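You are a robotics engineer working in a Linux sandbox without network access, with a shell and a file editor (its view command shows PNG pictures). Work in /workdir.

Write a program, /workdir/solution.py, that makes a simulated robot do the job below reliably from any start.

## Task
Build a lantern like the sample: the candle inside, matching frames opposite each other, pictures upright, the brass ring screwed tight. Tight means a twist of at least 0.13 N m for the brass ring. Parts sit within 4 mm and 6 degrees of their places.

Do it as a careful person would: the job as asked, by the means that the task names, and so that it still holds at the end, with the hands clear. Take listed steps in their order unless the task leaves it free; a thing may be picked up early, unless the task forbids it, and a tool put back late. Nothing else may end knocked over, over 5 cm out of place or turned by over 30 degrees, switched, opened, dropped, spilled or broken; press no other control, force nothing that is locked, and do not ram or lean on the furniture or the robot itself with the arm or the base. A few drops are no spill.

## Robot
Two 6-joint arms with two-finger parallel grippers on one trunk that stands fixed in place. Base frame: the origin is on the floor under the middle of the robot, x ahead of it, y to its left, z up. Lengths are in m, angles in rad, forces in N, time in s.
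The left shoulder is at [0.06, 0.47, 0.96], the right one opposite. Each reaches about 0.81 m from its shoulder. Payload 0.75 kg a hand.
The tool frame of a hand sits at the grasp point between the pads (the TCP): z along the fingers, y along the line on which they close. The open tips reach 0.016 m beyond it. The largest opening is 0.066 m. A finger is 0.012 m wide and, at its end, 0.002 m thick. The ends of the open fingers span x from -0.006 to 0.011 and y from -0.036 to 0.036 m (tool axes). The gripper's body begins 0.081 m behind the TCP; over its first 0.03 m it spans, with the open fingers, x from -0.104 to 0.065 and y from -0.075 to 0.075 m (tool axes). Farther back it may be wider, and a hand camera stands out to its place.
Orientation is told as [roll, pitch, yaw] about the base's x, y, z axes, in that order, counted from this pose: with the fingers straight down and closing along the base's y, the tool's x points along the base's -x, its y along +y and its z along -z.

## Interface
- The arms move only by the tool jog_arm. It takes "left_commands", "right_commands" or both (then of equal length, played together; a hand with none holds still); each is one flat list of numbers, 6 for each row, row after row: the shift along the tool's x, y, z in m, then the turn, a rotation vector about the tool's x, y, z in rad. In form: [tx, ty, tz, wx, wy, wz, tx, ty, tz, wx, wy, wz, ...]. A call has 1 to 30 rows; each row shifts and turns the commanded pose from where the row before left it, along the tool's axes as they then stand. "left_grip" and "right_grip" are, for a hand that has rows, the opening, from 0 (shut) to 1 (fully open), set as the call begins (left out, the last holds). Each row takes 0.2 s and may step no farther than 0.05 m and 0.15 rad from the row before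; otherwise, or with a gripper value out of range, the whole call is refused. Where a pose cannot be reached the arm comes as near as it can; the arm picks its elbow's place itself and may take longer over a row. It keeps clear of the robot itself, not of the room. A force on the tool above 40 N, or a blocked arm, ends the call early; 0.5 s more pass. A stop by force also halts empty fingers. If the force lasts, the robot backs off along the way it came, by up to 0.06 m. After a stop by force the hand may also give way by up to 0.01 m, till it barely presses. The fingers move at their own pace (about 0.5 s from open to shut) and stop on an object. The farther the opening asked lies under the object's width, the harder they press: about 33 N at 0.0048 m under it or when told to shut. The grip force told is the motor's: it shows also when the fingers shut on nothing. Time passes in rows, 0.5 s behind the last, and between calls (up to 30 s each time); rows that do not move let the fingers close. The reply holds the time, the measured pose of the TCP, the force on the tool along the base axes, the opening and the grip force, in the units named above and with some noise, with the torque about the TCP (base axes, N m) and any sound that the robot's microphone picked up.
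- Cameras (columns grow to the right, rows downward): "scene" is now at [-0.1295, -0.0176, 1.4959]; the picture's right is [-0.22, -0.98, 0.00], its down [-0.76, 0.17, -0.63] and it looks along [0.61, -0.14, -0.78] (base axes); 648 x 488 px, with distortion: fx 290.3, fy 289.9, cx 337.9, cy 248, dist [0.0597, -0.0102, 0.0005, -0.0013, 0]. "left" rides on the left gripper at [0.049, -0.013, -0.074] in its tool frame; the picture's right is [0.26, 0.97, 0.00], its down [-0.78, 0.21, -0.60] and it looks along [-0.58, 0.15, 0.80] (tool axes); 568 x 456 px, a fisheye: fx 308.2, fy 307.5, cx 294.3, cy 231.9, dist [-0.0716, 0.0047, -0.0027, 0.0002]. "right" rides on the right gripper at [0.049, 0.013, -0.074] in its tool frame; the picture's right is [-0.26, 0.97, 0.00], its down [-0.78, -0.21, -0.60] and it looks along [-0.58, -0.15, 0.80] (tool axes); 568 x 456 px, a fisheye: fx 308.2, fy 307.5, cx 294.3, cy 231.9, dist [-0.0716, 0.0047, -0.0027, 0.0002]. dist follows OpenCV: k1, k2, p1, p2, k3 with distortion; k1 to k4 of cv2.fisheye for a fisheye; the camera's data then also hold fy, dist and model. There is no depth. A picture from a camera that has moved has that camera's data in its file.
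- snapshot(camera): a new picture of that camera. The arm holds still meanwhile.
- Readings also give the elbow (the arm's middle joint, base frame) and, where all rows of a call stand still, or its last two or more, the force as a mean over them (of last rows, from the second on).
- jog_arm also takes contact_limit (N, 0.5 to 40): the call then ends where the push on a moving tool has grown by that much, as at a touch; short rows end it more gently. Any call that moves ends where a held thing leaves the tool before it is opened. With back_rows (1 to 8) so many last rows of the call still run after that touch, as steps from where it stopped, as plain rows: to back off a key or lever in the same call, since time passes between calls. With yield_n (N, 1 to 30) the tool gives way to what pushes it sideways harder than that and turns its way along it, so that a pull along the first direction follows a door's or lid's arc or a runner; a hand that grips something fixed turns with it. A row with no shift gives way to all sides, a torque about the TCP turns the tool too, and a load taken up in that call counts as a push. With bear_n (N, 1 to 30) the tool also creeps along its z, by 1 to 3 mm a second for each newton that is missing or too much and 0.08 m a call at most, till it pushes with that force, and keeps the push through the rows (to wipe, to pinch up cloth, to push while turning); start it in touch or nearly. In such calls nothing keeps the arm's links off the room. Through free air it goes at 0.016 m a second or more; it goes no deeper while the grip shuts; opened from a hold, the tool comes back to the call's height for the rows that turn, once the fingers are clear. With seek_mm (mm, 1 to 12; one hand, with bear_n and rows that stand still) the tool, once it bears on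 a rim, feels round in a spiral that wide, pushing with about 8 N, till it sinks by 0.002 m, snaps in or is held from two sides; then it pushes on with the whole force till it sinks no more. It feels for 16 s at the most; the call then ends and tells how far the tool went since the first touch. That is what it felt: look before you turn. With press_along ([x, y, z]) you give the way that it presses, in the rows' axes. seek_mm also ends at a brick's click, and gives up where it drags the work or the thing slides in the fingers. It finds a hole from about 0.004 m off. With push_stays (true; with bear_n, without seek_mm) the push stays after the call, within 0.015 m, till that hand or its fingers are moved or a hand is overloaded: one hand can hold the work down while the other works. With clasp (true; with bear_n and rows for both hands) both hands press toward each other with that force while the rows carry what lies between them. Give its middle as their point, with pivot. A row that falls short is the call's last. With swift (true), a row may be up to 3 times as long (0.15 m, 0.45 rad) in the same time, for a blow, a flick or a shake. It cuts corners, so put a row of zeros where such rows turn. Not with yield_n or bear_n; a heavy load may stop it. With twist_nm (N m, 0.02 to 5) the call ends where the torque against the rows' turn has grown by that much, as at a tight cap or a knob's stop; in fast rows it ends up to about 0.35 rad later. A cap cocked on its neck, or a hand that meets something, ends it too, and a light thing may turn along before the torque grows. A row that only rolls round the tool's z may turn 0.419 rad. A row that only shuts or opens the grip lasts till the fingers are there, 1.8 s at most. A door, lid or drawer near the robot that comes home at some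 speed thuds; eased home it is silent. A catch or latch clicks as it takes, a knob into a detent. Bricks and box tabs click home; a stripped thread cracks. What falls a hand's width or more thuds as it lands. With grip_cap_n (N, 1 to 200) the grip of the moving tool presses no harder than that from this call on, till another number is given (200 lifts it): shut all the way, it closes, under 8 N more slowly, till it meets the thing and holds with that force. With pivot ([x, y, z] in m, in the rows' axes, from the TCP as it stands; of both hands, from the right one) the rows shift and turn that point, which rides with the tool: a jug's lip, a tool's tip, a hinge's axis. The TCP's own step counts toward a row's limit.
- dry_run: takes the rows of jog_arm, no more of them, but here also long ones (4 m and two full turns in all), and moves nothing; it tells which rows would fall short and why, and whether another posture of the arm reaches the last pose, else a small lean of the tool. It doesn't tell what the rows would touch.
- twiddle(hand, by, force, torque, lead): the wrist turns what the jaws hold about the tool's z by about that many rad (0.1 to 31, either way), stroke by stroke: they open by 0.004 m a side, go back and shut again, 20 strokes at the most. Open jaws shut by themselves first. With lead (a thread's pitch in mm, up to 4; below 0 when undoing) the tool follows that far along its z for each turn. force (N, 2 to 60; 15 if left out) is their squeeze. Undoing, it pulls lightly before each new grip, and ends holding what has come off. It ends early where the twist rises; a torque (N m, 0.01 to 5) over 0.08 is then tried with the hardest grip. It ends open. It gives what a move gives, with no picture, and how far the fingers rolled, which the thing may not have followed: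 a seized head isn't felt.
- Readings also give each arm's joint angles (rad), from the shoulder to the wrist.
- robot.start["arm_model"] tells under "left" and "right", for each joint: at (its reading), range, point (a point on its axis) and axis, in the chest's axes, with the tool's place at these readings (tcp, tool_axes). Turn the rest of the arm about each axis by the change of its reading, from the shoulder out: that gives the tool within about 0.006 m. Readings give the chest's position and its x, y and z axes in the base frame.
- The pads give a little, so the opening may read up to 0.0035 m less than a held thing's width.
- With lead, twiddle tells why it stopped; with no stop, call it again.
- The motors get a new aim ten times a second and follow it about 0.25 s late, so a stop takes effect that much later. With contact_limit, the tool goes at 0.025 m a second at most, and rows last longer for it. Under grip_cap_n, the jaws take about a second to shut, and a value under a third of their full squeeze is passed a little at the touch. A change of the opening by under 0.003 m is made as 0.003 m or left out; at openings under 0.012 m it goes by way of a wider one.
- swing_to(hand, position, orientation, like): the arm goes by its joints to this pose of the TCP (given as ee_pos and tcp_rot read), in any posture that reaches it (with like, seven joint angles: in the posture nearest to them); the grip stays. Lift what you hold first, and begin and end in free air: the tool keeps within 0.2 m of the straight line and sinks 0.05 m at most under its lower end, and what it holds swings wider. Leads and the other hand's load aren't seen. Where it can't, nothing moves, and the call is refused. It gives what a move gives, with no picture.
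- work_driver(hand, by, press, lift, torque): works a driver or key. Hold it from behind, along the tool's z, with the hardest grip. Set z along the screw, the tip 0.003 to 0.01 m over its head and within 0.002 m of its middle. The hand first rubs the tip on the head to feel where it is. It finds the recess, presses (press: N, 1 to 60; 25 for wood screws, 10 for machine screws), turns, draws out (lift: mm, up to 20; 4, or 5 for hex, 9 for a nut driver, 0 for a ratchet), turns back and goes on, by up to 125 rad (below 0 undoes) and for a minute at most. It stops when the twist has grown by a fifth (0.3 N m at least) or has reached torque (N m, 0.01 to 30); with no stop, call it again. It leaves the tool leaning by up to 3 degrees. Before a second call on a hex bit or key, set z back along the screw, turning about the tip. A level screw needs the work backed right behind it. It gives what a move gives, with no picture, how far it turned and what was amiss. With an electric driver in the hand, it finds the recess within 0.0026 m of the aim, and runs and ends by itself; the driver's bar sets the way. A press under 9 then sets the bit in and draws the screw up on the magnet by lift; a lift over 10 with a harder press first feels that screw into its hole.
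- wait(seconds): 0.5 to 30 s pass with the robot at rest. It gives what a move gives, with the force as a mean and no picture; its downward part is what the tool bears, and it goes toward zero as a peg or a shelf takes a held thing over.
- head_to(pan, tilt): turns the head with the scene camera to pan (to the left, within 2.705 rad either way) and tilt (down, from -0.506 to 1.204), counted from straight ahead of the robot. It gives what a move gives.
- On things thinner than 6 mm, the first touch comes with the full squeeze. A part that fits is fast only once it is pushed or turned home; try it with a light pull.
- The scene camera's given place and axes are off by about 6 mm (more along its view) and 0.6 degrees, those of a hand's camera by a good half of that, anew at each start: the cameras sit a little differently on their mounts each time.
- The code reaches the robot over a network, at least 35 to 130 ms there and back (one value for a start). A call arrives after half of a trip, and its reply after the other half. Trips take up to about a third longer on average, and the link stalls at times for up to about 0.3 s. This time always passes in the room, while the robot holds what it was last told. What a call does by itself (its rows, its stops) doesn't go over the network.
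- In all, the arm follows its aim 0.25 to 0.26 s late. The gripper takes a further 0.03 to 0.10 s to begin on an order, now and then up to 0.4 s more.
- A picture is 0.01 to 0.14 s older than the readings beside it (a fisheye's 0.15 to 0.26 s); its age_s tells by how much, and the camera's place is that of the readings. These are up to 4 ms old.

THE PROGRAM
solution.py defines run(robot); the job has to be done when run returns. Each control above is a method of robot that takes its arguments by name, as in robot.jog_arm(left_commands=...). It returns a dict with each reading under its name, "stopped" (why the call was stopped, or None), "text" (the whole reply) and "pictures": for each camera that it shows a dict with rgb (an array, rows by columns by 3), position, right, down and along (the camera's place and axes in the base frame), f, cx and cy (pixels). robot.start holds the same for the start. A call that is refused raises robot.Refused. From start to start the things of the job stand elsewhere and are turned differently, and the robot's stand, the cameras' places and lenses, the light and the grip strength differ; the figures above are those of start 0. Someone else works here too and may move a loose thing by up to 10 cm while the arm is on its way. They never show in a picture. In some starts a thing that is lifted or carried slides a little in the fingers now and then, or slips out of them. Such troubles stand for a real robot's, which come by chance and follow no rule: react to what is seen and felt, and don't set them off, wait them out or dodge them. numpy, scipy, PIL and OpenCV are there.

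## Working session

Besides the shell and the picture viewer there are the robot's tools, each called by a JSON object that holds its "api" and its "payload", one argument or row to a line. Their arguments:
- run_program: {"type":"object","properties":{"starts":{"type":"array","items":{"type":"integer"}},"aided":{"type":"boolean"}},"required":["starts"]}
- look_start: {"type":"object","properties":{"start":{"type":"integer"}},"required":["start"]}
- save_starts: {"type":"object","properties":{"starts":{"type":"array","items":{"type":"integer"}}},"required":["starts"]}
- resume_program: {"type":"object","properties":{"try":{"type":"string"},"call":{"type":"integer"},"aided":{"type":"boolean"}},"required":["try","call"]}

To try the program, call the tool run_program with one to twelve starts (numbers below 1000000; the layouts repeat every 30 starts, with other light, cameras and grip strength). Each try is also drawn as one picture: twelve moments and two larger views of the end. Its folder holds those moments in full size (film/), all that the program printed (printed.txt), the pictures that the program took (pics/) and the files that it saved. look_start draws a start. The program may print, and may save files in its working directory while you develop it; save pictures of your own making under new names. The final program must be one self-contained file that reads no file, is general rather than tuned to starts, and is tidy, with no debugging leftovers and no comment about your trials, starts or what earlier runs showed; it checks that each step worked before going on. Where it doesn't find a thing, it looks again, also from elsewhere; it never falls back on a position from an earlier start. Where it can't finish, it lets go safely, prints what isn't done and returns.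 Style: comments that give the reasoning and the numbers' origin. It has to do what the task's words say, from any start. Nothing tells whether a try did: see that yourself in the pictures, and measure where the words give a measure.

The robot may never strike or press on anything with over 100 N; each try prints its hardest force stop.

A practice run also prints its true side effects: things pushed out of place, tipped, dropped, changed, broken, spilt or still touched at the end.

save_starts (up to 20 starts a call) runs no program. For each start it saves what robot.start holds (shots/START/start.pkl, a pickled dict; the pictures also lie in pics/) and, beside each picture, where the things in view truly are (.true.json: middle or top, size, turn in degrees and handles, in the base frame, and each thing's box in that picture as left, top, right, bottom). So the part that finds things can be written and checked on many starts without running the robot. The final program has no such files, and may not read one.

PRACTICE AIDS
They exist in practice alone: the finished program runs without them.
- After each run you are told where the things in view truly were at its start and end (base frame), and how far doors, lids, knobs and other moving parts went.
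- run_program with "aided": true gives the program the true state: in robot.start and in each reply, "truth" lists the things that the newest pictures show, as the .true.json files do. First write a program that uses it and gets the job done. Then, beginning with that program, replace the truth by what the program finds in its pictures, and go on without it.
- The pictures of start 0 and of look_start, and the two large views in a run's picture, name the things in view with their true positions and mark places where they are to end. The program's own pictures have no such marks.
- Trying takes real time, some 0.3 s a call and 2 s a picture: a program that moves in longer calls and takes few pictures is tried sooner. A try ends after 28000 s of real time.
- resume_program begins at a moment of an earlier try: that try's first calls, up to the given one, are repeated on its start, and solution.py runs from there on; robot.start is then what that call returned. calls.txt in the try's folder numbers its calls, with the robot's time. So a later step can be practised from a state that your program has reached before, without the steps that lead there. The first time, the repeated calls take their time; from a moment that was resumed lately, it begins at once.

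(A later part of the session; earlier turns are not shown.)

```bash
cd /workdir && cat src/a_geometry.py src/b_arm.py
```

```text
import functools
import itertools

import cv2
import numpy as np
from scipy.optimize import least_squares
from scipy.spatial import ConvexHull
from scipy.spatial.transform import Rotation

MM = 0.001
DEG = np.pi / 180
X, Y, Z = np.eye(3)


class Trouble(Exception):
    """A step did not work; the message says what was seen or felt."""


# ---------------------------------------------------------------- geometry
# A pose is a 4 x 4 matrix; a twist is a shift and a rotation vector.

def shift(x=0.0, y=0.0, z=0.0):
    T = np.eye(4)
    T[:3, 3] = x, y, z
    return T


def turn(vector):
    T = np.eye(4)
    T[:3, :3] = cv2.Rodrigues(np.asarray(vector, float))[0]
    return T


def frame(origin, x, y, z):
    T = shift(*origin)
    T[:3, :3] = np.column_stack([x, y, z])
    return T


def twist(six):
    return shift(*six[:3]) @ turn(six[3:])


def twist_of(T):
    return np.r_[T[:3, 3], Rotation.from_matrix(T[:3, :3]).as_rotvec()]


def inv(T):
    return np.linalg.inv(T)


def carry(T, points):
    return np.asarray(points) @ T[:3, :3].T + T[:3, 3]


def unit(v):
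    return v / (np.linalg.norm(v, axis=-1, keepdims=True) + 1e-12)


def norm(v):
    return np.linalg.norm(v, axis=-1)


def wrap(angle, period=2 * np.pi):
    return (angle + period / 2) % period - period / 2


def heading(v):
    return np.arctan2(v[1], v[0])


def level(azimuth):
    return np.array([np.cos(azimuth), np.sin(azimuth), 0.0])


def standing(position, yaw):
    return shift(*position) @ turn(yaw * Z)


def spun(T, degrees):
    """A pose, turned about the plumb line by each of some angles."""
    return [standing(T[:3, 3], angle * DEG) @ shift(*-T[:3, 3]) @ T
            for angle in degrees]


def lean_of(T):
    """The angle between a thing's own z and the vertical."""
    return np.arccos(np.clip(T[2, 2], -1, 1))


def pointing(position, azimuth, tilt):
    """A tool pose with level jaws: the fingers point down, tilted towards
    the azimuth, and the hand's camera is on the side that they come from."""
    return standing(position, azimuth) @ turn((np.pi - tilt) * Y)


# -------------------------------------------------------------------- arms
# Link lengths and joint ranges as robot.start["arm_model"] gives them.
ELBOW = np.array([0.0595, 0.0, 0.3])
FOREARM = 0.3
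WRIST_TO_TCP = 0.1998
JOINT_LOW = np.array([-3.054, -1.815, 0.035, -3.054, -1.833, -3.054])
JOINT_HIGH = np.array([3.054, 1.222, 3.107, 3.054, 2.199, 3.054])
STRETCH = 0.598        # shoulder to wrist; the elbow is straight at 0.606
OPENING = 0.066
STIFFNESS = np.array([300, 265, 227, 100, 100, 100])    # N m a radian
STRIDE = 0.025         # of a row in free air


class Arm:
    """One arm, moved in true coordinates.

    Two things lie between a command and the true tool: the dead band of each
    joint, which shows in the readings, and an offset of each joint, which
    shows only in pictures (see Survey). Both are taken out here.
    """

    def __init__(self, link, hand):
        self.link, self.hand = link, hand
        side = 1 if hand == 'left' else -1
        self.shoulder = np.array([0.06, 0.47 * side, 0.9601])
        self.sense = np.array([-side, 1, 1, -side, 1, -side])
        self.offsets = np.zeros(6)
        self.read(link.robot.start)
        picture = link.robot.start['pictures'][hand]
        self.told_mount = inv(self.fk(self.q)) @ camera_pose(picture)
        self.mount = self.told_mount.copy()
        self.load = None                # the Body in the jaws
        self.hold = np.eye(4)           # and its pose in the tool frame
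        self.resume(self.fk(self.q))

    def resume(self, command):
        """Take up from a commanded pose that the robot has set itself."""
        self.command, self.goal = command, self.tool()
        self.aim = self.q.copy()        # the joint readings that are meant
        self.trim = np.zeros(6)         # what feedback has added to them
        self.push = np.zeros(6)         # and what makes the tool press
        self.way = np.zeros(6)          # the edge of its band a joint is at

    def elbow(self, q):
        return (shift(*self.shoulder) @ turn(q[0] * Z) @ turn(q[1] * Y)
                @ shift(*ELBOW) @ turn(q[2] * Y))

    def fk(self, q):
        return (self.elbow(q) @ shift(z=FOREARM) @ turn(q[3] * Z)
                @ turn(q[4] * Y) @ turn(q[5] * Z) @ shift(z=WRIST_TO_TCP))

    def jacobian(self, q, tip=np.eye(4)):
        back = inv(self.fk(q) @ tip)
        return np.column_stack([twist_of(back @ self.fk(q + d) @ tip) / 1e-6
                                for d in np.eye(6) * 1e-6])

    def wrist(self, T):
        return T[:3, 3] - WRIST_TO_TCP * T[:3, 2]

    def stretch(self, T):
        return norm(self.wrist(T) - self.shoulder)

    def ik(self, T):
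        """Joint angles with the elbow up and the wrist bent down."""
        w = self.wrist(T) - self.shoulder
        upper = norm(ELBOW)
        cosine = (w @ w - upper ** 2 - FOREARM ** 2) / (2 * upper * FOREARM)
        bend = np.arccos(np.clip(cosine, -1, 1))
        crank = np.arctan2(ELBOW[0], ELBOW[2])
        rise = np.arctan2(norm(w[:2]), w[2]) - np.arctan2(
            FOREARM * np.sin(bend), upper + FOREARM * np.cos(bend))
        M = (turn(heading(w) * Z) @ turn((rise + bend) * Y)).T @ T
        return np.array([heading(w), rise - crank, bend + crank,
                         np.arctan2(M[1, 2], M[0, 2]),
                         np.arccos(np.clip(M[2, 2], -1, 1)),
                         np.arctan2(M[2, 1], -M[2, 0])])

    def reaches(self, T, spare=0.0):
        """Whether a true pose is in reach, with some metres to spare, and
        clear of the arm's own foot, its stops and the straight wrist."""
        q = self.ik(T) - self.offsets
        margin = 0.05 + 5 * spare
        return (self.stretch(T) < STRETCH - spare
                and norm(T[:2, 3] - self.shoulder[:2]) > 0.2
                and 0.42 < q[2] < 2.65 - margin
                and q[4] > 0.15 + margin and abs(q[3]) < 2.0
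                and (q > JOINT_LOW + margin).all()
                and (q < JOINT_HIGH - margin).all())

    def read(self, reply):
        # Angles are told to 0.1 degree but the TCP's place to 0.1 mm, so the
        # joints are mended to agree with that place.
        q = np.delete(reply[self.hand + '_joint angles'], 2) * self.sense
        T = self.fk(q)
        J = self.jacobian(q)[:3]
        off = T[:3, :3].T @ (reply[self.hand + '_ee_pos'] - T[:3, 3])
        self.q = q + J.T @ np.linalg.solve(J @ J.T + 0.005 * np.eye(3), off)
        self.width = reply[self.hand + '_gripper_width']
        self.squeeze = reply[self.hand + '_finger_force']
        self.force = np.array(reply[self.hand + '_ft_force'])
        self.torque = np.array(reply[self.hand + '_ft_torque'])

    def tool(self):
        return self.fk(self.q + self.offsets)

    def bodies(self, T, width=None):
        """The hand, the forearm and the load, with the tool at a pose."""
        width = round(self.width if width is None else width, 3)
        bodies = [Body('hand', hand_shape(width), T),
                  Body('forearm', FOREARM_SHAPE, self.elbow(self.ik(T)))]
        if self.load:
            bodies.append(Body('load', self.load.shape, T @ self.hold))
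        return bodies

    def raised(self, T, rise):
        """The pose so much higher, drawn in if that is out of reach."""
        T = shift(z=rise) @ T
        w = self.wrist(T) - self.shoulder
        limit = np.sqrt(max((STRETCH - 5 * MM) ** 2 - w[2] ** 2, 0.01))
        return shift(*w[:2] * min(limit / norm(w[:2]) - 1, 0)) @ T

    def above(self, T, lift):
        """The pose so much higher. Where the reach ends it lies aside by up
        to a fifth of that, along the jaws' line: there the parts leave room."""
        aside = T[:3, 1] * np.sign(T[:3, 1] @ (self.shoulder - T[:3, 3]))
        for share in np.linspace(0, 0.2, 5):
            high = shift(*lift * (Z + share * aside)) @ T
            if self.reaches(high, 8 * MM):
                break
        return high

    def swing(self, T):
        """Go by the joints. This also ties the command to a known pose."""
        rpy = Rotation.from_matrix(T[:3, :3] @ np.diag([-1, 1, -1]))
        self.link.call('swing_to', hand=self.hand, position=T[:3, 3].tolist(),
                       orientation=rpy.as_euler('xyz').tolist())
        self.resume(T)

    def line(self, start, goal, step):
        """Poses from start to goal, or None if one is out of reach. The wrist
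        goes straight, since that line never leaves the ball of reach."""
        spin = twist_of(inv(start) @ goal)[3:]
        length = norm(goal[:3, 3] - start[:3, 3])
        a, b = self.wrist(start), self.wrist(goal)
        spins = [spin]
        if norm(spin) > 1.5:            # the wrist's stop may be in the way
            spins.append(spin - 2 * np.pi * unit(spin))
        for spin in spins:
            count = int(np.ceil(max(length, norm(spin) / 4, 1e-6) / step))
            poses = []
            for s in np.arange(1, count + 1) / count:
                T = start @ turn(s * spin)
                T[:3, 3] = a + s * (b - a) + WRIST_TO_TCP * T[:3, 2]
                poses.append(T)
            joints = np.array([self.ik(T) for T in [start] + poses])
            if (abs(np.diff(joints, axis=0)).max() < 0.7
                    and all(self.reaches(T, -3 * MM) for T in poses[1:])
                    and self.reaches(goal, -3 * MM)):
                return poses
        return None

    def play(self, commands, **options):
        """Send commanded poses as rows; True if they all ran."""
        rows = []
        for T in commands:
            six = twist_of(inv(self.command) @ T)
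            count = int(max(norm(six[:3]) / 0.048, norm(six[3:]) / 0.14)) + 1
            start = self.command
            for s in np.arange(1, count + 1) / count:
                ahead = start @ twist(s * six)
                rows.append(twist_of(inv(self.command) @ ahead))
                self.command = ahead
        for first in range(0, len(rows), 30):
            options[self.hand + '_commands'] = np.ravel(
                rows[first:first + 30]).tolist()
            reply = self.link.call('jog_arm', **options)
            if reply['stopped'] or 'out of reach' in reply['text']:
                self.resume(self.fk(self.q))
                return False
        return True

    def band(self, q):
        """Friction leaves each joint anywhere in a band beside its command.
        These are the bands' middles and half widths (rad), fitted to logged
        moves. The shoulder's grows with the lever of the arm's weight."""
        T = self.fk(q)
        middle = (0.35 * self.elbow(q)[:3, 3] + 0.4 * self.wrist(T)
                  + 0.25 * T[:3, 3])
        lever = (middle - self.shoulder) @ level(q[0])
        return (np.array([0.8, 4 + 50 * lever, 6.5, 0, 0.5, 0]) * 1e-3,
                np.array([2.3, 6 + 35 * lever, 7, 2.5, 2.5, 2.5]) * 1e-3)

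    def drive(self, aims, rest, **options):
        """Take the joints through a list of readings, then rest for some
        rows. The command of a joint that reverses jumps across its band."""
        commands = []
        for aim in aims:
            moving = abs(aim - self.aim) > 4e-4
            way = np.where(moving, np.sign(aim - self.aim), self.way)
            middle, half = self.band(aim)
            if not commands and (way != self.way).any():
                commands.append(self.fk(self.aim - middle + way * half))
            self.way, self.aim = way, np.where(moving, aim, self.aim)
            commands.append(self.fk(self.aim - middle + way * half))
        if not self.play(commands + commands[-1:] * rest, **options):
            raise Trouble(f'the {self.hand} arm was stopped on its way')

    def path(self, start, goals, step=STRIDE):
        """Poses through the goals, with a halt at each corner, which the
        lagging arm would cut otherwise."""
        poses = []
        for a, b in zip([start, *goals], goals):
            leg = self.line(a, b, step)
            if leg is None:
                return None
            poses += [a] + leg
        return poses

    def move(self, *goals, step=STRIDE, rest=0, **options):
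        """Go through true poses, by so many metres a row. A goal beyond a
        contact is a gentle push, of about 0.4 N a millimetre."""
        poses = self.path(self.goal, goals, step)
        if poses is None:
            raise Trouble(f'a pose is out of reach of the {self.hand} arm')
        self.goal = poses[-1]
        extra = self.trim + self.push - self.offsets
        self.drive([self.ik(T) + extra for T in poses[1:]], rest, **options)

    def miss(self, tip=np.eye(4)):
        """The twist from a point that rides with the tool to its goal."""
        return twist_of(inv(self.tool() @ tip) @ self.goal @ tip)

    def learn(self, gain, tip=np.eye(4)):
        """Trim the next moves by a share of what the last one has missed.
        Errors that hardly move the point are scatter, and are left."""
        weight = np.array([1, 1, 1, 0.1, 0.1, 0.1])
        J = weight[:, None] * self.jacobian(self.q, tip)
        self.trim += np.linalg.solve(J.T @ J + 6e-4 * np.eye(6),
                                     J.T @ (weight * gain * self.miss(tip)))

    def glide(self, goals, tip=np.eye(4)):
        """Come down through goals in a row, in free air. The joints then
        keep their ways, so that their misses stay alike and can be trimmed
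        away, down to the 0.5 mm by which each row scatters."""
        for goal in goals:
            self.move(goal, step=0.008, rest=1)
            # A stretched arm misses its height by up to 9 mm.
            if (self.tool() - goal)[2, 3] > 14 * MM:
                raise Trouble(f'the {self.hand} hand has met something')
            self.learn(0.5, tip)

    def press(self, force):
        """Bear straight down on what the tool touches, from now on. A lower
        goal would also shove it outward, by 0.6 mm a millimetre; so each
        joint is set back by just the torque that this force asks of it."""
        J = self.jacobian(self.q)[:3]
        self.push = -force * self.tool()[2, :3] @ J / STIFFNESS
        self.move(self.goal, rest=2)

    def grip(self, width, force=200):
        """Set the jaws' opening (m); 0 shuts them on what is between."""
        self.play([self.command], grip_cap_n=force,
                  **{self.hand + '_grip': float(min(width / OPENING, 1))})


def camera_pose(picture):
    T = frame(picture['position'], picture['right'], picture['down'],
              picture['along'])
    return twist(twist_of(T))


class Link:
    """The robot, with the arms' readings kept up to date."""

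    def __init__(self, robot):
        self.robot = robot
        self.arms = [Arm(self, 'left'), Arm(self, 'right')]

    def call(self, name, **arguments):
        try:
            reply = getattr(self.robot, name)(**arguments)
        except self.robot.Refused as refusal:
            raise Trouble(f'{name} was refused: {refusal}') from None
        if 'left_ee_pos' in reply:
            for arm in self.arms:
                arm.read(reply)
        return reply
```

```bash
cd /workdir && cat src/c_shapes.py src/d_vision.py
```

```text
# ------------------------------------------------------------------ shapes

def box(length, width, low, high, x=0.0, y=0.0):
    return [(x + i * length / 2, y + j * width / 2, z)
            for i in (-1, 1) for j in (-1, 1) for z in (low, high)]


class Shape:
    """A rigid model: convex solids, which hide and block, and points along
    its edges, which are sought in pictures. Each point has the way its edge
    runs, the normals of the two faces that meet there, and a colour. A point
    with a radius lies on the centre line of a round part instead."""

    def __init__(self):
        self.solids, self.corners, self.colours = [], [], []
        self.points = np.zeros((0, 13))
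        self.dots = np.zeros((0, 3))        # along the solids' edges

    def point(self, at, along, first, second, colour, radius=0.0):
        self.points = np.vstack([self.points,
                                 np.r_[at, along, first, second, radius]])
        self.colours.append(colour)

    def edge(self, a, b, first, second, colour, radius=0.0, pitch=4 * MM):
        a, b = np.array(a), np.array(b)
        inset = 2.5 * MM / norm(b - a)          # blur rounds the corners off
        for s in np.linspace(inset, 1 - inset, int(norm(b - a) / pitch) + 1):
            self.point(a + s * (b - a), unit(b - a), first, second, colour,
                       radius)

    def solid(self, corners, colour=None):
        hull = ConvexHull(corners)
        self.corners.append(np.array(corners))
        self.solids.append(np.unique(hull.equations.round(6), axis=0))
        normals = hull.equations[:, :3]
        for i, others in enumerate(hull.neighbors):
            for k, j in enumerate(others):
                if i < j and normals[i] @ normals[j] < 0.99:
                    a, b = hull.points[np.delete(hull.simplices[i], k)]
                    self.dots = np.vstack([self.dots, np.linspace(
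                        a, b, int(norm(b - a) / 0.015) + 2)])
                    if colour and norm(b - a) > 7 * MM:
                        self.edge(a, b, normals[i], normals[j], colour)
        self.dots = np.unique(self.dots.round(5), axis=0)
        self.middle = self.dots.mean(axis=0)
        self.radius = norm(self.dots - self.middle).max()
        return self

    def outside(self, points):
        """How far the nearest point lies outside (less, off a corner)."""
        return min((planes[:, :3] @ points.T + planes[:, 3:]).max(0).min()
                   for planes in self.solids)

    def hole(self, T, length, width, colour):
        """The rim of an oblong hole in the face that is T's x-y plane."""
        corners = carry(T, [(i * length / 2, j * width / 2, 0) for i, j in
                            ((-1, -1), (1, -1), (1, 1), (-1, 1))])
        for a, b in zip(corners, np.roll(corners, -1, axis=0)):
            self.edge(a, b, T[:3, 2], np.cross(T[:3, 2], unit(b - a)), colour)

    def rim(self, radius, z, face, outward, colour):
        for angle in np.arange(32) * np.pi / 16:
            out = level(angle)
            self.point(radius * out + z * Z, np.cross(Z, out), face * Z,
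                       outward * out, colour)

    def cylinder(self, radius, low, high, colour, top_colour):
        self.solid([radius * level(angle) + z * Z for z in (low, high)
                    for angle in np.arange(12) * np.pi / 6])
        self.rim(radius, low, -1, 1, colour)
        self.rim(radius, high, 1, 1, top_colour)
        for side in (-1, 1):
            self.edge(low * Z, high * Z, Z, Z, colour, side * radius, 2 * MM)
        return self

    def add(self, other, T):
        for corners in other.corners:
            self.solid(carry(T, corners))
        points = other.points.copy()
        for k in range(0, 12, 3):
            points[:, k:k + 3] = points[:, k:k + 3] @ T[:3, :3].T
        points[:, :3] += T[:3, 3]
        self.points = np.vstack([self.points, points])
        self.colours += other.colours
        return self


class Body:
    """A shape at a pose. Its doubt is the spread of the twist, in its own
    axes, by which that pose may be wrong."""

    def __init__(self, name, shape, T, doubt=None):
        self.riders = {}        # the bodies that stand in it, and their places
        self.name, self.shape, self.T = name, shape, T
        self.doubt = doubt
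        self.support = 0.0      # the share of its edges that a fit has found

    @property
    def T(self):
        return self._T

    @T.setter
    def T(self, T):
        self._T = T
        for rider, place in self.riders.items():
            rider.T = T @ place

    def whole(self, doubt):
        """This body and its riders as one."""
        shape = Shape().add(self.shape, np.eye(4))
        for rider, place in self.riders.items():
            shape.add(rider.shape, place)
        return Body(self.name, shape, self.T, doubt)

    def gap(self, other):
        """About how far two bodies are apart; below 0 if they overlap."""
        a, b = self.shape, other.shape
        apart = (norm(carry(self.T, a.middle) - carry(other.T, b.middle))
                 - a.radius - b.radius)
        if apart > 0.04:
            return apart
        T = inv(self.T) @ other.T
        return min(a.outside(carry(T, b.dots)),
                   b.outside(carry(inv(T), a.dots)))


# The parts' measures (m), taken from close pictures. Each has its origin in
# the middle of its underside.
TABLE = 0.75
BASE_SIDE, BASE_HIGH = 0.136, 0.026
HOLES_AT, HOLE_DEEP = 0.050, 0.012      # sockets and slots, from the middle
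POST_SIDE, POST_LONG = 0.016, 0.116
FRAME_WIDE, FRAME_THICK, FRAME_LONG = 0.076, 0.012, 0.114
CANDLE_RADIUS, CANDLE_LONG = 0.019, 0.060
WINDOW, WINDOW_AT = (0.056, 0.086), 0.061
CAP_SIDE, CAP_TOP, STUD_TOP = 0.036, 0.059, 0.067
SKIRT_DEEP = 0.011
NUT_RADIUS, NUT_HIGH = 0.012, 0.011
EYE_AT, EYE_RADIUS, WIRE_RADIUS = 0.0295, 0.015, 0.0028
QUARTERS = [turn(k * np.pi / 2 * Z) for k in range(4)]


def base_shape():
    shape = Shape().solid(box(BASE_SIDE, BASE_SIDE, 0, BASE_HIGH), 'wood')
    for quarter in QUARTERS:
        shape.hole(quarter @ shift(HOLES_AT, HOLES_AT, BASE_HIGH),
                   0.0167, 0.0167, 'wood')
        shape.hole(quarter @ shift(0, HOLES_AT, BASE_HIGH),
                   0.0767, 0.0127, 'wood')
    shape.rim(0.0196, BASE_HIGH, 1, -1, 'wood')
    return shape


def chamfered(length, width, high):
    """A bar whose ends taper by 1 mm a side over their last 2 mm."""
    return (box(length, width, 2 * MM, high - 2 * MM)
            + box(length - 2 * MM, width - 2 * MM, 0, high))


def frame_shape(colour):
    """Four rails round a clear pane, whose picture hides its middle."""
    whole = Shape().solid(chamfered(FRAME_WIDE, FRAME_THICK, FRAME_LONG), colour)
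    shape = Shape()
    shape.points, shape.colours = whole.points, whole.colours
    low, high = WINDOW_AT + np.array([-0.5, 0.5]) * WINDOW[1]
    rail = (FRAME_WIDE - WINDOW[0]) / 2
    for side in (-1, 1):
        shape.hole(shift(0, side * FRAME_THICK / 2, WINDOW_AT)
                   @ turn(-side * np.pi / 2 * X), *WINDOW, colour)
        shape.solid(box(rail, FRAME_THICK, 1 * MM, FRAME_LONG - 1 * MM,
                        side * (FRAME_WIDE - rail) / 2))
    for ends in ((1 * MM, low), (high, FRAME_LONG - 1 * MM)):
        shape.solid(box(FRAME_WIDE, FRAME_THICK, *ends))
    return shape.solid(box(0.036, 1 * MM, low + 0.02, high - 0.02))


def roof_shape():
    shape = Shape().solid(box(0.146, 0.146, SKIRT_DEEP, 0.014)
                          + box(CAP_SIDE, CAP_SIDE, 0.040, 0.040), 'red')
    shape.solid(box(0.136, 0.136, 0, SKIRT_DEEP))
    shape.solid(box(CAP_SIDE, CAP_SIDE, 0.040, CAP_TOP), 'white')
    return shape.solid(box(0.004, 0.004, CAP_TOP, STUD_TOP))


def ring_shape():
    """An eye nut: the eye stands on the nut, in the x-z plane."""
    shape = Shape().cylinder(NUT_RADIUS, 0, NUT_HIGH, 'brass', 'brass')
    for angle in np.linspace(-70, 250, 28) * DEG:
        out = np.array([np.cos(angle), 0, np.sin(angle)])
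        for side in (-1, 1):
            shape.point(EYE_AT * Z + EYE_RADIUS * out, np.cross(Y, out), Z, Z,
                        'brass', side * WIRE_RADIUS)
    # The eye hides nothing of itself, so its solid is a mere leaf.
    return shape.solid([EYE_AT * Z + side * 0.2 * MM * Y
                        + (EYE_RADIUS + WIRE_RADIUS) * level(angle)[[0, 2, 1]]
                        for angle in np.arange(8) * np.pi / 4
                        for side in (-1, 1)])


def finger_shape(width):
    """The fingers in the tool frame, so far apart. Their measures (mm), and
    those of the rest of the hand, are from the other hand's pictures."""
    shape = Shape()
    for side in (-1, 1):
        shape.solid([(x * MM, side * (width / 2 + y * MM), z * MM)
                     for xs, ys, z in (((-4, 9), (0, 2), 16),
                                       ((-23, 27), (1, 25), -42),
                                       ((-17, 21), (3, 27), -81))
                     for x in xs for y in ys])
    return shape


@functools.lru_cache(None)
def hand_shape(width):
    """The fingers with the rail, the camera, the bracket and the wrist."""
    shape = finger_shape(width)
    for length, wide, low, high, x in ((58, 146, -102, -81, -1),
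                                       (28, 52, -88, -66, 52),
                                       (80, 50, -137, -95, -70),
                                       (66, 66, -225, -102, 0)):
        shape.solid(np.array(box(length, wide, low, high, x)) * MM)
    return shape


BASE, ROOF, RING = base_shape(), roof_shape(), ring_shape()
POST = Shape().solid(chamfered(POST_SIDE, POST_SIDE, POST_LONG), 'red')
FRAMES = {colour: frame_shape(colour) for colour in ('white', 'green')}
CANDLE = Shape().cylinder(CANDLE_RADIUS, 0, CANDLE_LONG, 'tan', 'cream')
FOREARM_SHAPE = Shape().solid(box(0.07, 0.07, -0.03, FOREARM))
BOARD = Shape().solid(box(0.19, 0.21, 0, 0.018))
# The board's x runs from the frames to the posts, its y along their rows.
POST_PLACES = [shift(0.058, k * 0.052, 0.007) for k in (-1.5, -0.5, 0.5, 1.5)]
FRAME_PLACES = [shift(-0.093) @ place for place in POST_PLACES]


# ------------------------------------------------------------------ seeing

def soft(x):
    return 0.5 + 0.5 * np.tanh(x)


class View:
    """A hand camera's picture, with the pose that it was taken from."""

    def __init__(self, picture, T, doubt):
        self.T, self.doubt = T, doubt
        self.focal = np.array([picture['f'], picture['fy']], np.float32)
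        self.centre = np.array([picture['cx'], picture['cy']], np.float32)
        self.lens = [float(k) for k in picture['dist']]
        self.rgb = cv2.GaussianBlur(picture['rgb'].astype(np.float32) + 6,
                                    (0, 0), 0.6)
        rows, columns = np.indices(self.rgb.shape[:2])
        # The fisheye's picture ends in a circle of some 290 px.
        self.free = (np.hypot(columns - self.centre[0], rows - self.centre[1])
                     < 280).astype(np.uint8)
        self.free[:4] = self.free[-4:] = self.free[:, :4] = self.free[:, -4:] = 0
        self.near = []          # bodies that hide things from this camera
        self.likes, self.maps = {}, {}

    def project(self, P):
        """Pixels of points in the camera's axes (OpenCV's fisheye model)."""
        r = np.hypot(P[..., 0], P[..., 1]) + 1e-9
        angle = np.minimum(np.arctan2(r, P[..., 2]), 1.5)
        a2, k = angle * angle, self.lens
        bent = angle * (1 + a2 * (k[0] + a2 * (k[1] + a2 * (k[2] + a2 * k[3]))))
        return P[..., :2] * (bent / r)[..., None] * self.focal + self.centre

    def index(self, pixels):
        high, wide = self.free.shape
        return ((pixels[..., 1] + 0.5).astype(np.int32).clip(0, high - 1),
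                (pixels[..., 0] + 0.5).astype(np.int32).clip(0, wide - 1))

    def blank(self, shape, T):
        """Leave out the part of the picture that a shape covers."""
        for corners in shape.corners:
            P = carry(inv(self.T) @ T, corners)
            P = np.vstack([(P[:, None] * s + P * (1 - s)).reshape(-1, 3)
                           for s in (0.15, 0.3, 0.5)])
            P = P[P[:, 2] > 0.3 * norm(P)]
            if len(P):
                outline = cv2.convexHull(self.project(P).astype(np.int32))
                cv2.fillConvexPoly(self.free, outline, 0)
                cv2.polylines(self.free, [outline], True, 0, 9)

    def like(self, colour):
        """How much each pixel looks like a colour, from 0 to 1. Ratios of the
        channels are used, since light and exposure vary; the limits lie
        midway between the parts' colours and those of their surroundings."""
        if colour not in self.likes:
            r, g, b = cv2.split(cv2.log(self.rgb))
            rg, gb = r - g, g - b
            if colour == 'red':
                like = soft((rg - 0.62) / 0.2)
            elif colour == 'green':
                like = soft((-rg - 0.2) / 0.15)
            elif colour == 'brass':
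                like = soft((gb - rg - 0.32) / 0.1) * soft((0.4 - abs(rg - 0.25)) / 0.1)
            elif colour == 'white':
                like = soft((0.3 - abs(rg + gb)) / 0.12) * soft((g - 4) / 0.3)
            elif colour == 'cream':
                like = (soft((0.3 - abs(rg + gb)) / 0.08)
                        * soft((g - cv2.blur(g, (61, 61)) - 0.15) / 0.1))
            elif colour == 'tan':
                like = soft((0.14 - abs(gb - 0.33)) / 0.05) * soft((0.3 - rg) / 0.06)
            else:       # the base's wood, which is brighter than its holes
                like = (soft((rg + gb - 0.35) / 0.15) * soft((0.7 - rg) / 0.15)
                        * soft((r - cv2.blur(r, (13, 13))) / 0.06 + 0.5))
            self.likes[colour] = like.astype(np.float32)
        return self.likes[colour]

    def spots(self, colour, height):
        """The places, at a height, of the largest patches of a colour."""
        patches = cv2.morphologyEx((self.like(colour) > 0.5) * self.free,
                                   cv2.MORPH_CLOSE, np.ones((7, 7)))
        _, _, sizes, middles = cv2.connectedComponentsWithStats(patches)
        found = []
        for k in np.argsort(-sizes[1:, 4])[:6] + 1:
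            ray = self.T[:3, :3] @ np.r_[cv2.fisheye.undistortPoints(
                ((middles[k] - self.centre) / self.focal)[None, None],
                np.eye(3), np.array(self.lens)).ravel(), 1]
            if sizes[k, 4] > 30 and ray[2] < 0:
                found.append(self.T[:3, 3] + ray * (height - self.T[2, 3]) / ray[2])
        return found

    def edge_maps(self, colour):
        """For 12 outward directions, how near each pixel is to such an edge
        of that colour. They serve the coarse search."""
        if colour not in self.maps:
            like, size = self.like(colour), self.free.shape[::-1]
            smooth = cv2.GaussianBlur(self.rgb, (0, 0), 0.8)
            bright = smooth.mean(axis=2) + 20
            dx = cv2.Sobel(smooth, cv2.CV_32F, 1, 0) / 4
            dy = cv2.Sobel(smooth, cv2.CV_32F, 0, 1) / 4
            maps = []
            for angle in np.arange(12) * np.pi / 6:
                c, s = float(np.cos(angle)), float(np.sin(angle))
                across = cv2.transform(abs(dx * c + dy * s)
                                       - 0.6 * abs(dy * c - dx * s),
                                       np.ones((1, 3)) / 2)
                inner, outer = [cv2.warpAffine(
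                    like, np.array([[1, 0, k * c], [0, 1, k * s]]), size)
                    for k in (2, -2)]
                weight = edge_weight(across.clip(0) / bright, inner, outer)
                weight = cv2.dilate(weight * self.free, np.ones((3, 3)))
                maps.append(cv2.GaussianBlur(weight, (0, 0), 1.5))
            self.maps[colour] = np.array(maps)
        return self.maps[colour]

    def outline(self, shape, T, others=(), every=1):
        """The edge points of a shape that should show from here: their places
        in its own axes, pixels, outward normals in the picture and colours."""
        points = shape.points[::every]
        P, along, first, second = (points[:, k:k + 3] for k in (0, 3, 6, 9))
        radius = points[:, 12:]
        eye = carry(inv(T), self.T[:3, 3])
        sight = unit(eye - P)
        facing = np.column_stack([(first * sight).sum(1),
                                  (second * sight).sum(1)])
        # Outward is away from the face that is turned most to the camera,
        # and always away from a top face.
        own = (facing[:, 0] > facing[:, 1]) | ((first[:, 2] > 0.99)
                                               & (facing[:, 0] > 0.1))
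        out = np.where(own[:, None], second, first)
        out -= (out * first).sum(1)[:, None] * first * own[:, None]
        out -= (out * second).sum(1)[:, None] * second * ~own[:, None]
        side = unit(np.cross(along, sight))
        slope = radius / norm(eye - P)[:, None]
        P = P + radius * (side * np.sqrt(1 - slope ** 2) + sight * slope)
        out = np.where(radius != 0, side * np.sign(radius), out)
        # A crease between two faces in view stands out only if it is sharp,
        # and if neither face is seen at a graze.
        crease = (facing.min(1) > 0.1) & ((first * second).sum(1) < 0.3)
        shown = np.where(radius[:, 0] != 0, abs((along * sight).sum(1)) < 0.96,
                         crease | (facing.prod(1) < 0))
        shown &= ~hidden(shape, eye, P)
        for other in (*others, *self.near):
            to_other = inv(other.T) @ T
            shown &= ~hidden(other.shape, carry(to_other, eye),
                             carry(to_other, P))
        to_camera = inv(self.T) @ T
        pixels, ahead, beside = (self.project(carry(to_camera, P + 1e-4 * d))
                                 for d in (0, along, out))
        normals = unit(ahead - pixels)[:, ::-1] * [-1, 1]
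        normals *= np.sign(((beside - pixels) * normals).sum(1))[:, None]
        colours = np.array(shape.colours[::every])
        return P[shown], pixels[shown], normals[shown], colours[shown]

    def edges_across(self, pixels, normals, colours, reach):
        """Where edges cross each normal within reach (px), and their worth."""
        steps = np.arange(-reach - 2, reach + 2.1, 0.5)
        line = pixels[:, None] + normals[:, None] * steps[:, None]
        sideways = normals[:, None, ::-1] * [-1.3, 1.3]

        def sample(picture):
            return sum(cv2.remap(picture, (line + k * sideways).astype(np.float32),
                                 None, cv2.INTER_CUBIC) for k in (-1, 0, 1)) / 3

        rgb, like = sample(self.rgb), np.zeros(line.shape[:2])
        for colour in set(colours):
            like[colours == colour] = sample(self.like(colour))[colours == colour]
        rise = norm(rgb[:, 4:] - rgb[:, :-4])
        before, peak, after = rise[:, 1:-3], rise[:, 2:-2], rise[:, 3:-1]
        at = steps[4:-4] + 0.25 * (before - after) / np.minimum(
            before - 2 * peak + after, -1e-6)
        worth = edge_weight(peak / (rgb[:, 4:-4].mean(axis=2) + 20),
                            like[:, :-8], like[:, 8:])
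        worth *= ((peak >= before) & (peak > after)
                  & self.free[self.index(line[:, 4:-4])].astype(bool))
        return at.clip(-reach - 1, reach + 1), worth.clip(0)


def edge_weight(contrast, inner, outer):
    """An edge counts if it stands out of the grain and has the part's colour
    inside, and the more if it has another colour outside."""
    square = contrast * contrast
    return square / (square + 0.012) * inner * (1 - 0.6 * outer)


def hidden(shape, eye, points):
    """Which points lie behind one of a shape's solids, seen from the eye."""
    result = np.zeros(len(points), bool)
    for planes in shape.solids:
        start = planes[:, :3] @ eye + planes[:, 3] + 0.3 * MM
        rate = (points - eye) @ planes[:, :3].T + 1e-12
        s = -start / rate
        result |= (np.where(rate < 0, s, 0).max(1).clip(0)
                   < np.where(rate > 0, s, 1).min(1).clip(None, 1))
    return result


def sliding(P, gradients):
    """How pixels move along their normals with a twist of the points."""
    return np.hstack([gradients, np.cross(P, gradients)])


def fit(views, bodies, others=(), reach=6):
    """Move bodies and cameras, within their doubts, till the bodies' edges lie
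    on the pictures' edges. Each point is drawn to all edges near it, by their
    worth, and "near" shrinks round by round, so that a wrong edge next to the
    right one does no harm. A last unknown takes up the 0.3 px by which blur
    shifts all edges in or out. Returns the covariance of the twists."""
    movers = list(bodies) + list(views)
    starts = [mover.T for mover in movers]
    prior = 1 / np.concatenate([mover.doubt for mover in movers] + [[0.3]]) ** 2
    for reach in (reach, max(reach / 2, 3), 2, 2):
        blocks, masked = [], np.zeros(len(bodies))
        for v, view in enumerate(views, len(bodies)):
            for b, body in enumerate(bodies):
                rest = [o for o in (*bodies, *others) if o is not body]
                found = view.outline(body.shape, body.T, rest)
                free = view.free[view.index(found[1])] > 0
                masked[b] += (~free).sum()
                if not free.any():
                    continue
                P, pixels, normals, colours = (a[free] for a in found)
                to_camera = inv(view.T) @ body.T
                C = carry(to_camera, P)
                G = np.column_stack([((view.project(C + d) - pixels) * normals)
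                                     .sum(1) / 1e-6 for d in np.eye(3) * 1e-6])
                J = np.zeros((len(P), len(prior)))
                J[:, -1] = 1
                J[:, 6 * b:6 * b + 6] = sliding(P, G @ to_camera[:3, :3])
                J[:, 6 * v:6 * v + 6] = -sliding(C, G)
                blocks.append((J, np.full(len(P), b), *view.edges_across(
                    pixels, normals, colours, reach)))
        if not blocks:
            for body in bodies:
                body.support = 0
            return np.diag(1 / prior[:-1])
        J, owner, at, worth = (np.concatenate(a) for a in zip(*blocks))
        done = np.concatenate([twist_of(inv(start) @ mover.T)
                               for start, mover in zip(starts, movers)] + [[0]])
        x = np.zeros(len(prior))
        for near in np.geomspace(reach / 2, max(reach / 5, 0.6), 8):
            pull = worth * np.exp(-0.5 * ((at - (J @ x)[:, None]) / near) ** 2)
            total = pull.sum(1) + 1e-9
            weight = total / (total + 0.15) / max(near, 1)
            H = J.T @ (J * weight[:, None]) + np.diag(prior)
            x = np.linalg.solve(
                H, J.T @ (weight * (pull * at).sum(1) / total) - prior * done)
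        for mover, six in zip(movers, x[:-1].reshape(-1, 6)):
            mover.T = mover.T @ twist(six)
    for b, body in enumerate(bodies):
        # A few points fit anywhere, so those out of view count a little too.
        hits = (total[owner == b] / 0.2).clip(0, 1)
        body.support = hits.sum() / (len(hits) + 0.15 * masked[b] + 15)
    return np.linalg.inv(H)[:-1, :-1]


def scan(views, shape, poses, span, others=(), count=4):
    """The likeliest places of a shape that has one of the poses, shifted on
    the table by up to span."""
    step = 0.01 * norm(poses[0][:3, 3] - views[0].T[:3, 3])     # about 3 px
    tile = min(span, 0.04)
    ticks = np.arange(-tile, tile + step / 2, step)
    grid = np.array([(x, y, 0) for x in ticks for y in ticks])
    tiles = int(np.ceil(span / tile - 0.01))
    middles = (2 * np.arange(tiles) - tiles + 1) * tile
    every = len(shape.points) // 250 + 1
    found = []
    for x, y, pose in itertools.product(middles, middles, poses):
        T = shift(x, y) @ pose
        score, shown = np.zeros(len(grid)), np.zeros(len(grid))
        for view in views:
            P, _, normals, colours = view.outline(shape, T, others, every)
            index = view.index(view.project(
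                carry(inv(view.T) @ T, P).astype(np.float32)[:, None]
                + (grid @ view.T[:3, :3]).astype(np.float32)))
            way = np.round(heading(normals.T) * 6 / np.pi).astype(int) % 12
            for colour in set(colours):
                mine = colours == colour
                score += view.edge_maps(colour)[
                    way[mine, None], index[0][mine], index[1][mine]].sum(0)
            shown += 0.7 * view.free[index].sum(0) + 0.3 * len(P)
        score /= shown + 30
        found.append((score.max(), shift(*grid[score.argmax()]) @ T))
    best = []
    for _, T in sorted(found, key=lambda f: -f[0]):
        if len(best) < count and all(
                norm(twist_of(inv(B) @ T) * [1, 1, 1, 0.03, 0.03, 0.03]) > 0.012
                for B in best):
            best.append(T)
    return best


def find(views, body, span, poses=None, others=()):
    """Scan for a body round its pose, or round some other poses, fit the
    likeliest places and keep the best. Returns the fit's covariance."""
    cameras = [view.T for view in views]
    trials = []
    for T in scan(views, body.shape, poses or [body.T], span, others):
        body.T = T
        cov = fit(views, [body], others)
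        trials.append((body.support, body.T, cov, [view.T for view in views]))
        for view, T in zip(views, cameras):
            view.T = T
    body.support, body.T, cov, cameras = max(trials, key=lambda t: t[0])
    for view, T in zip(views, cameras):
        view.T = T
    return cov
```

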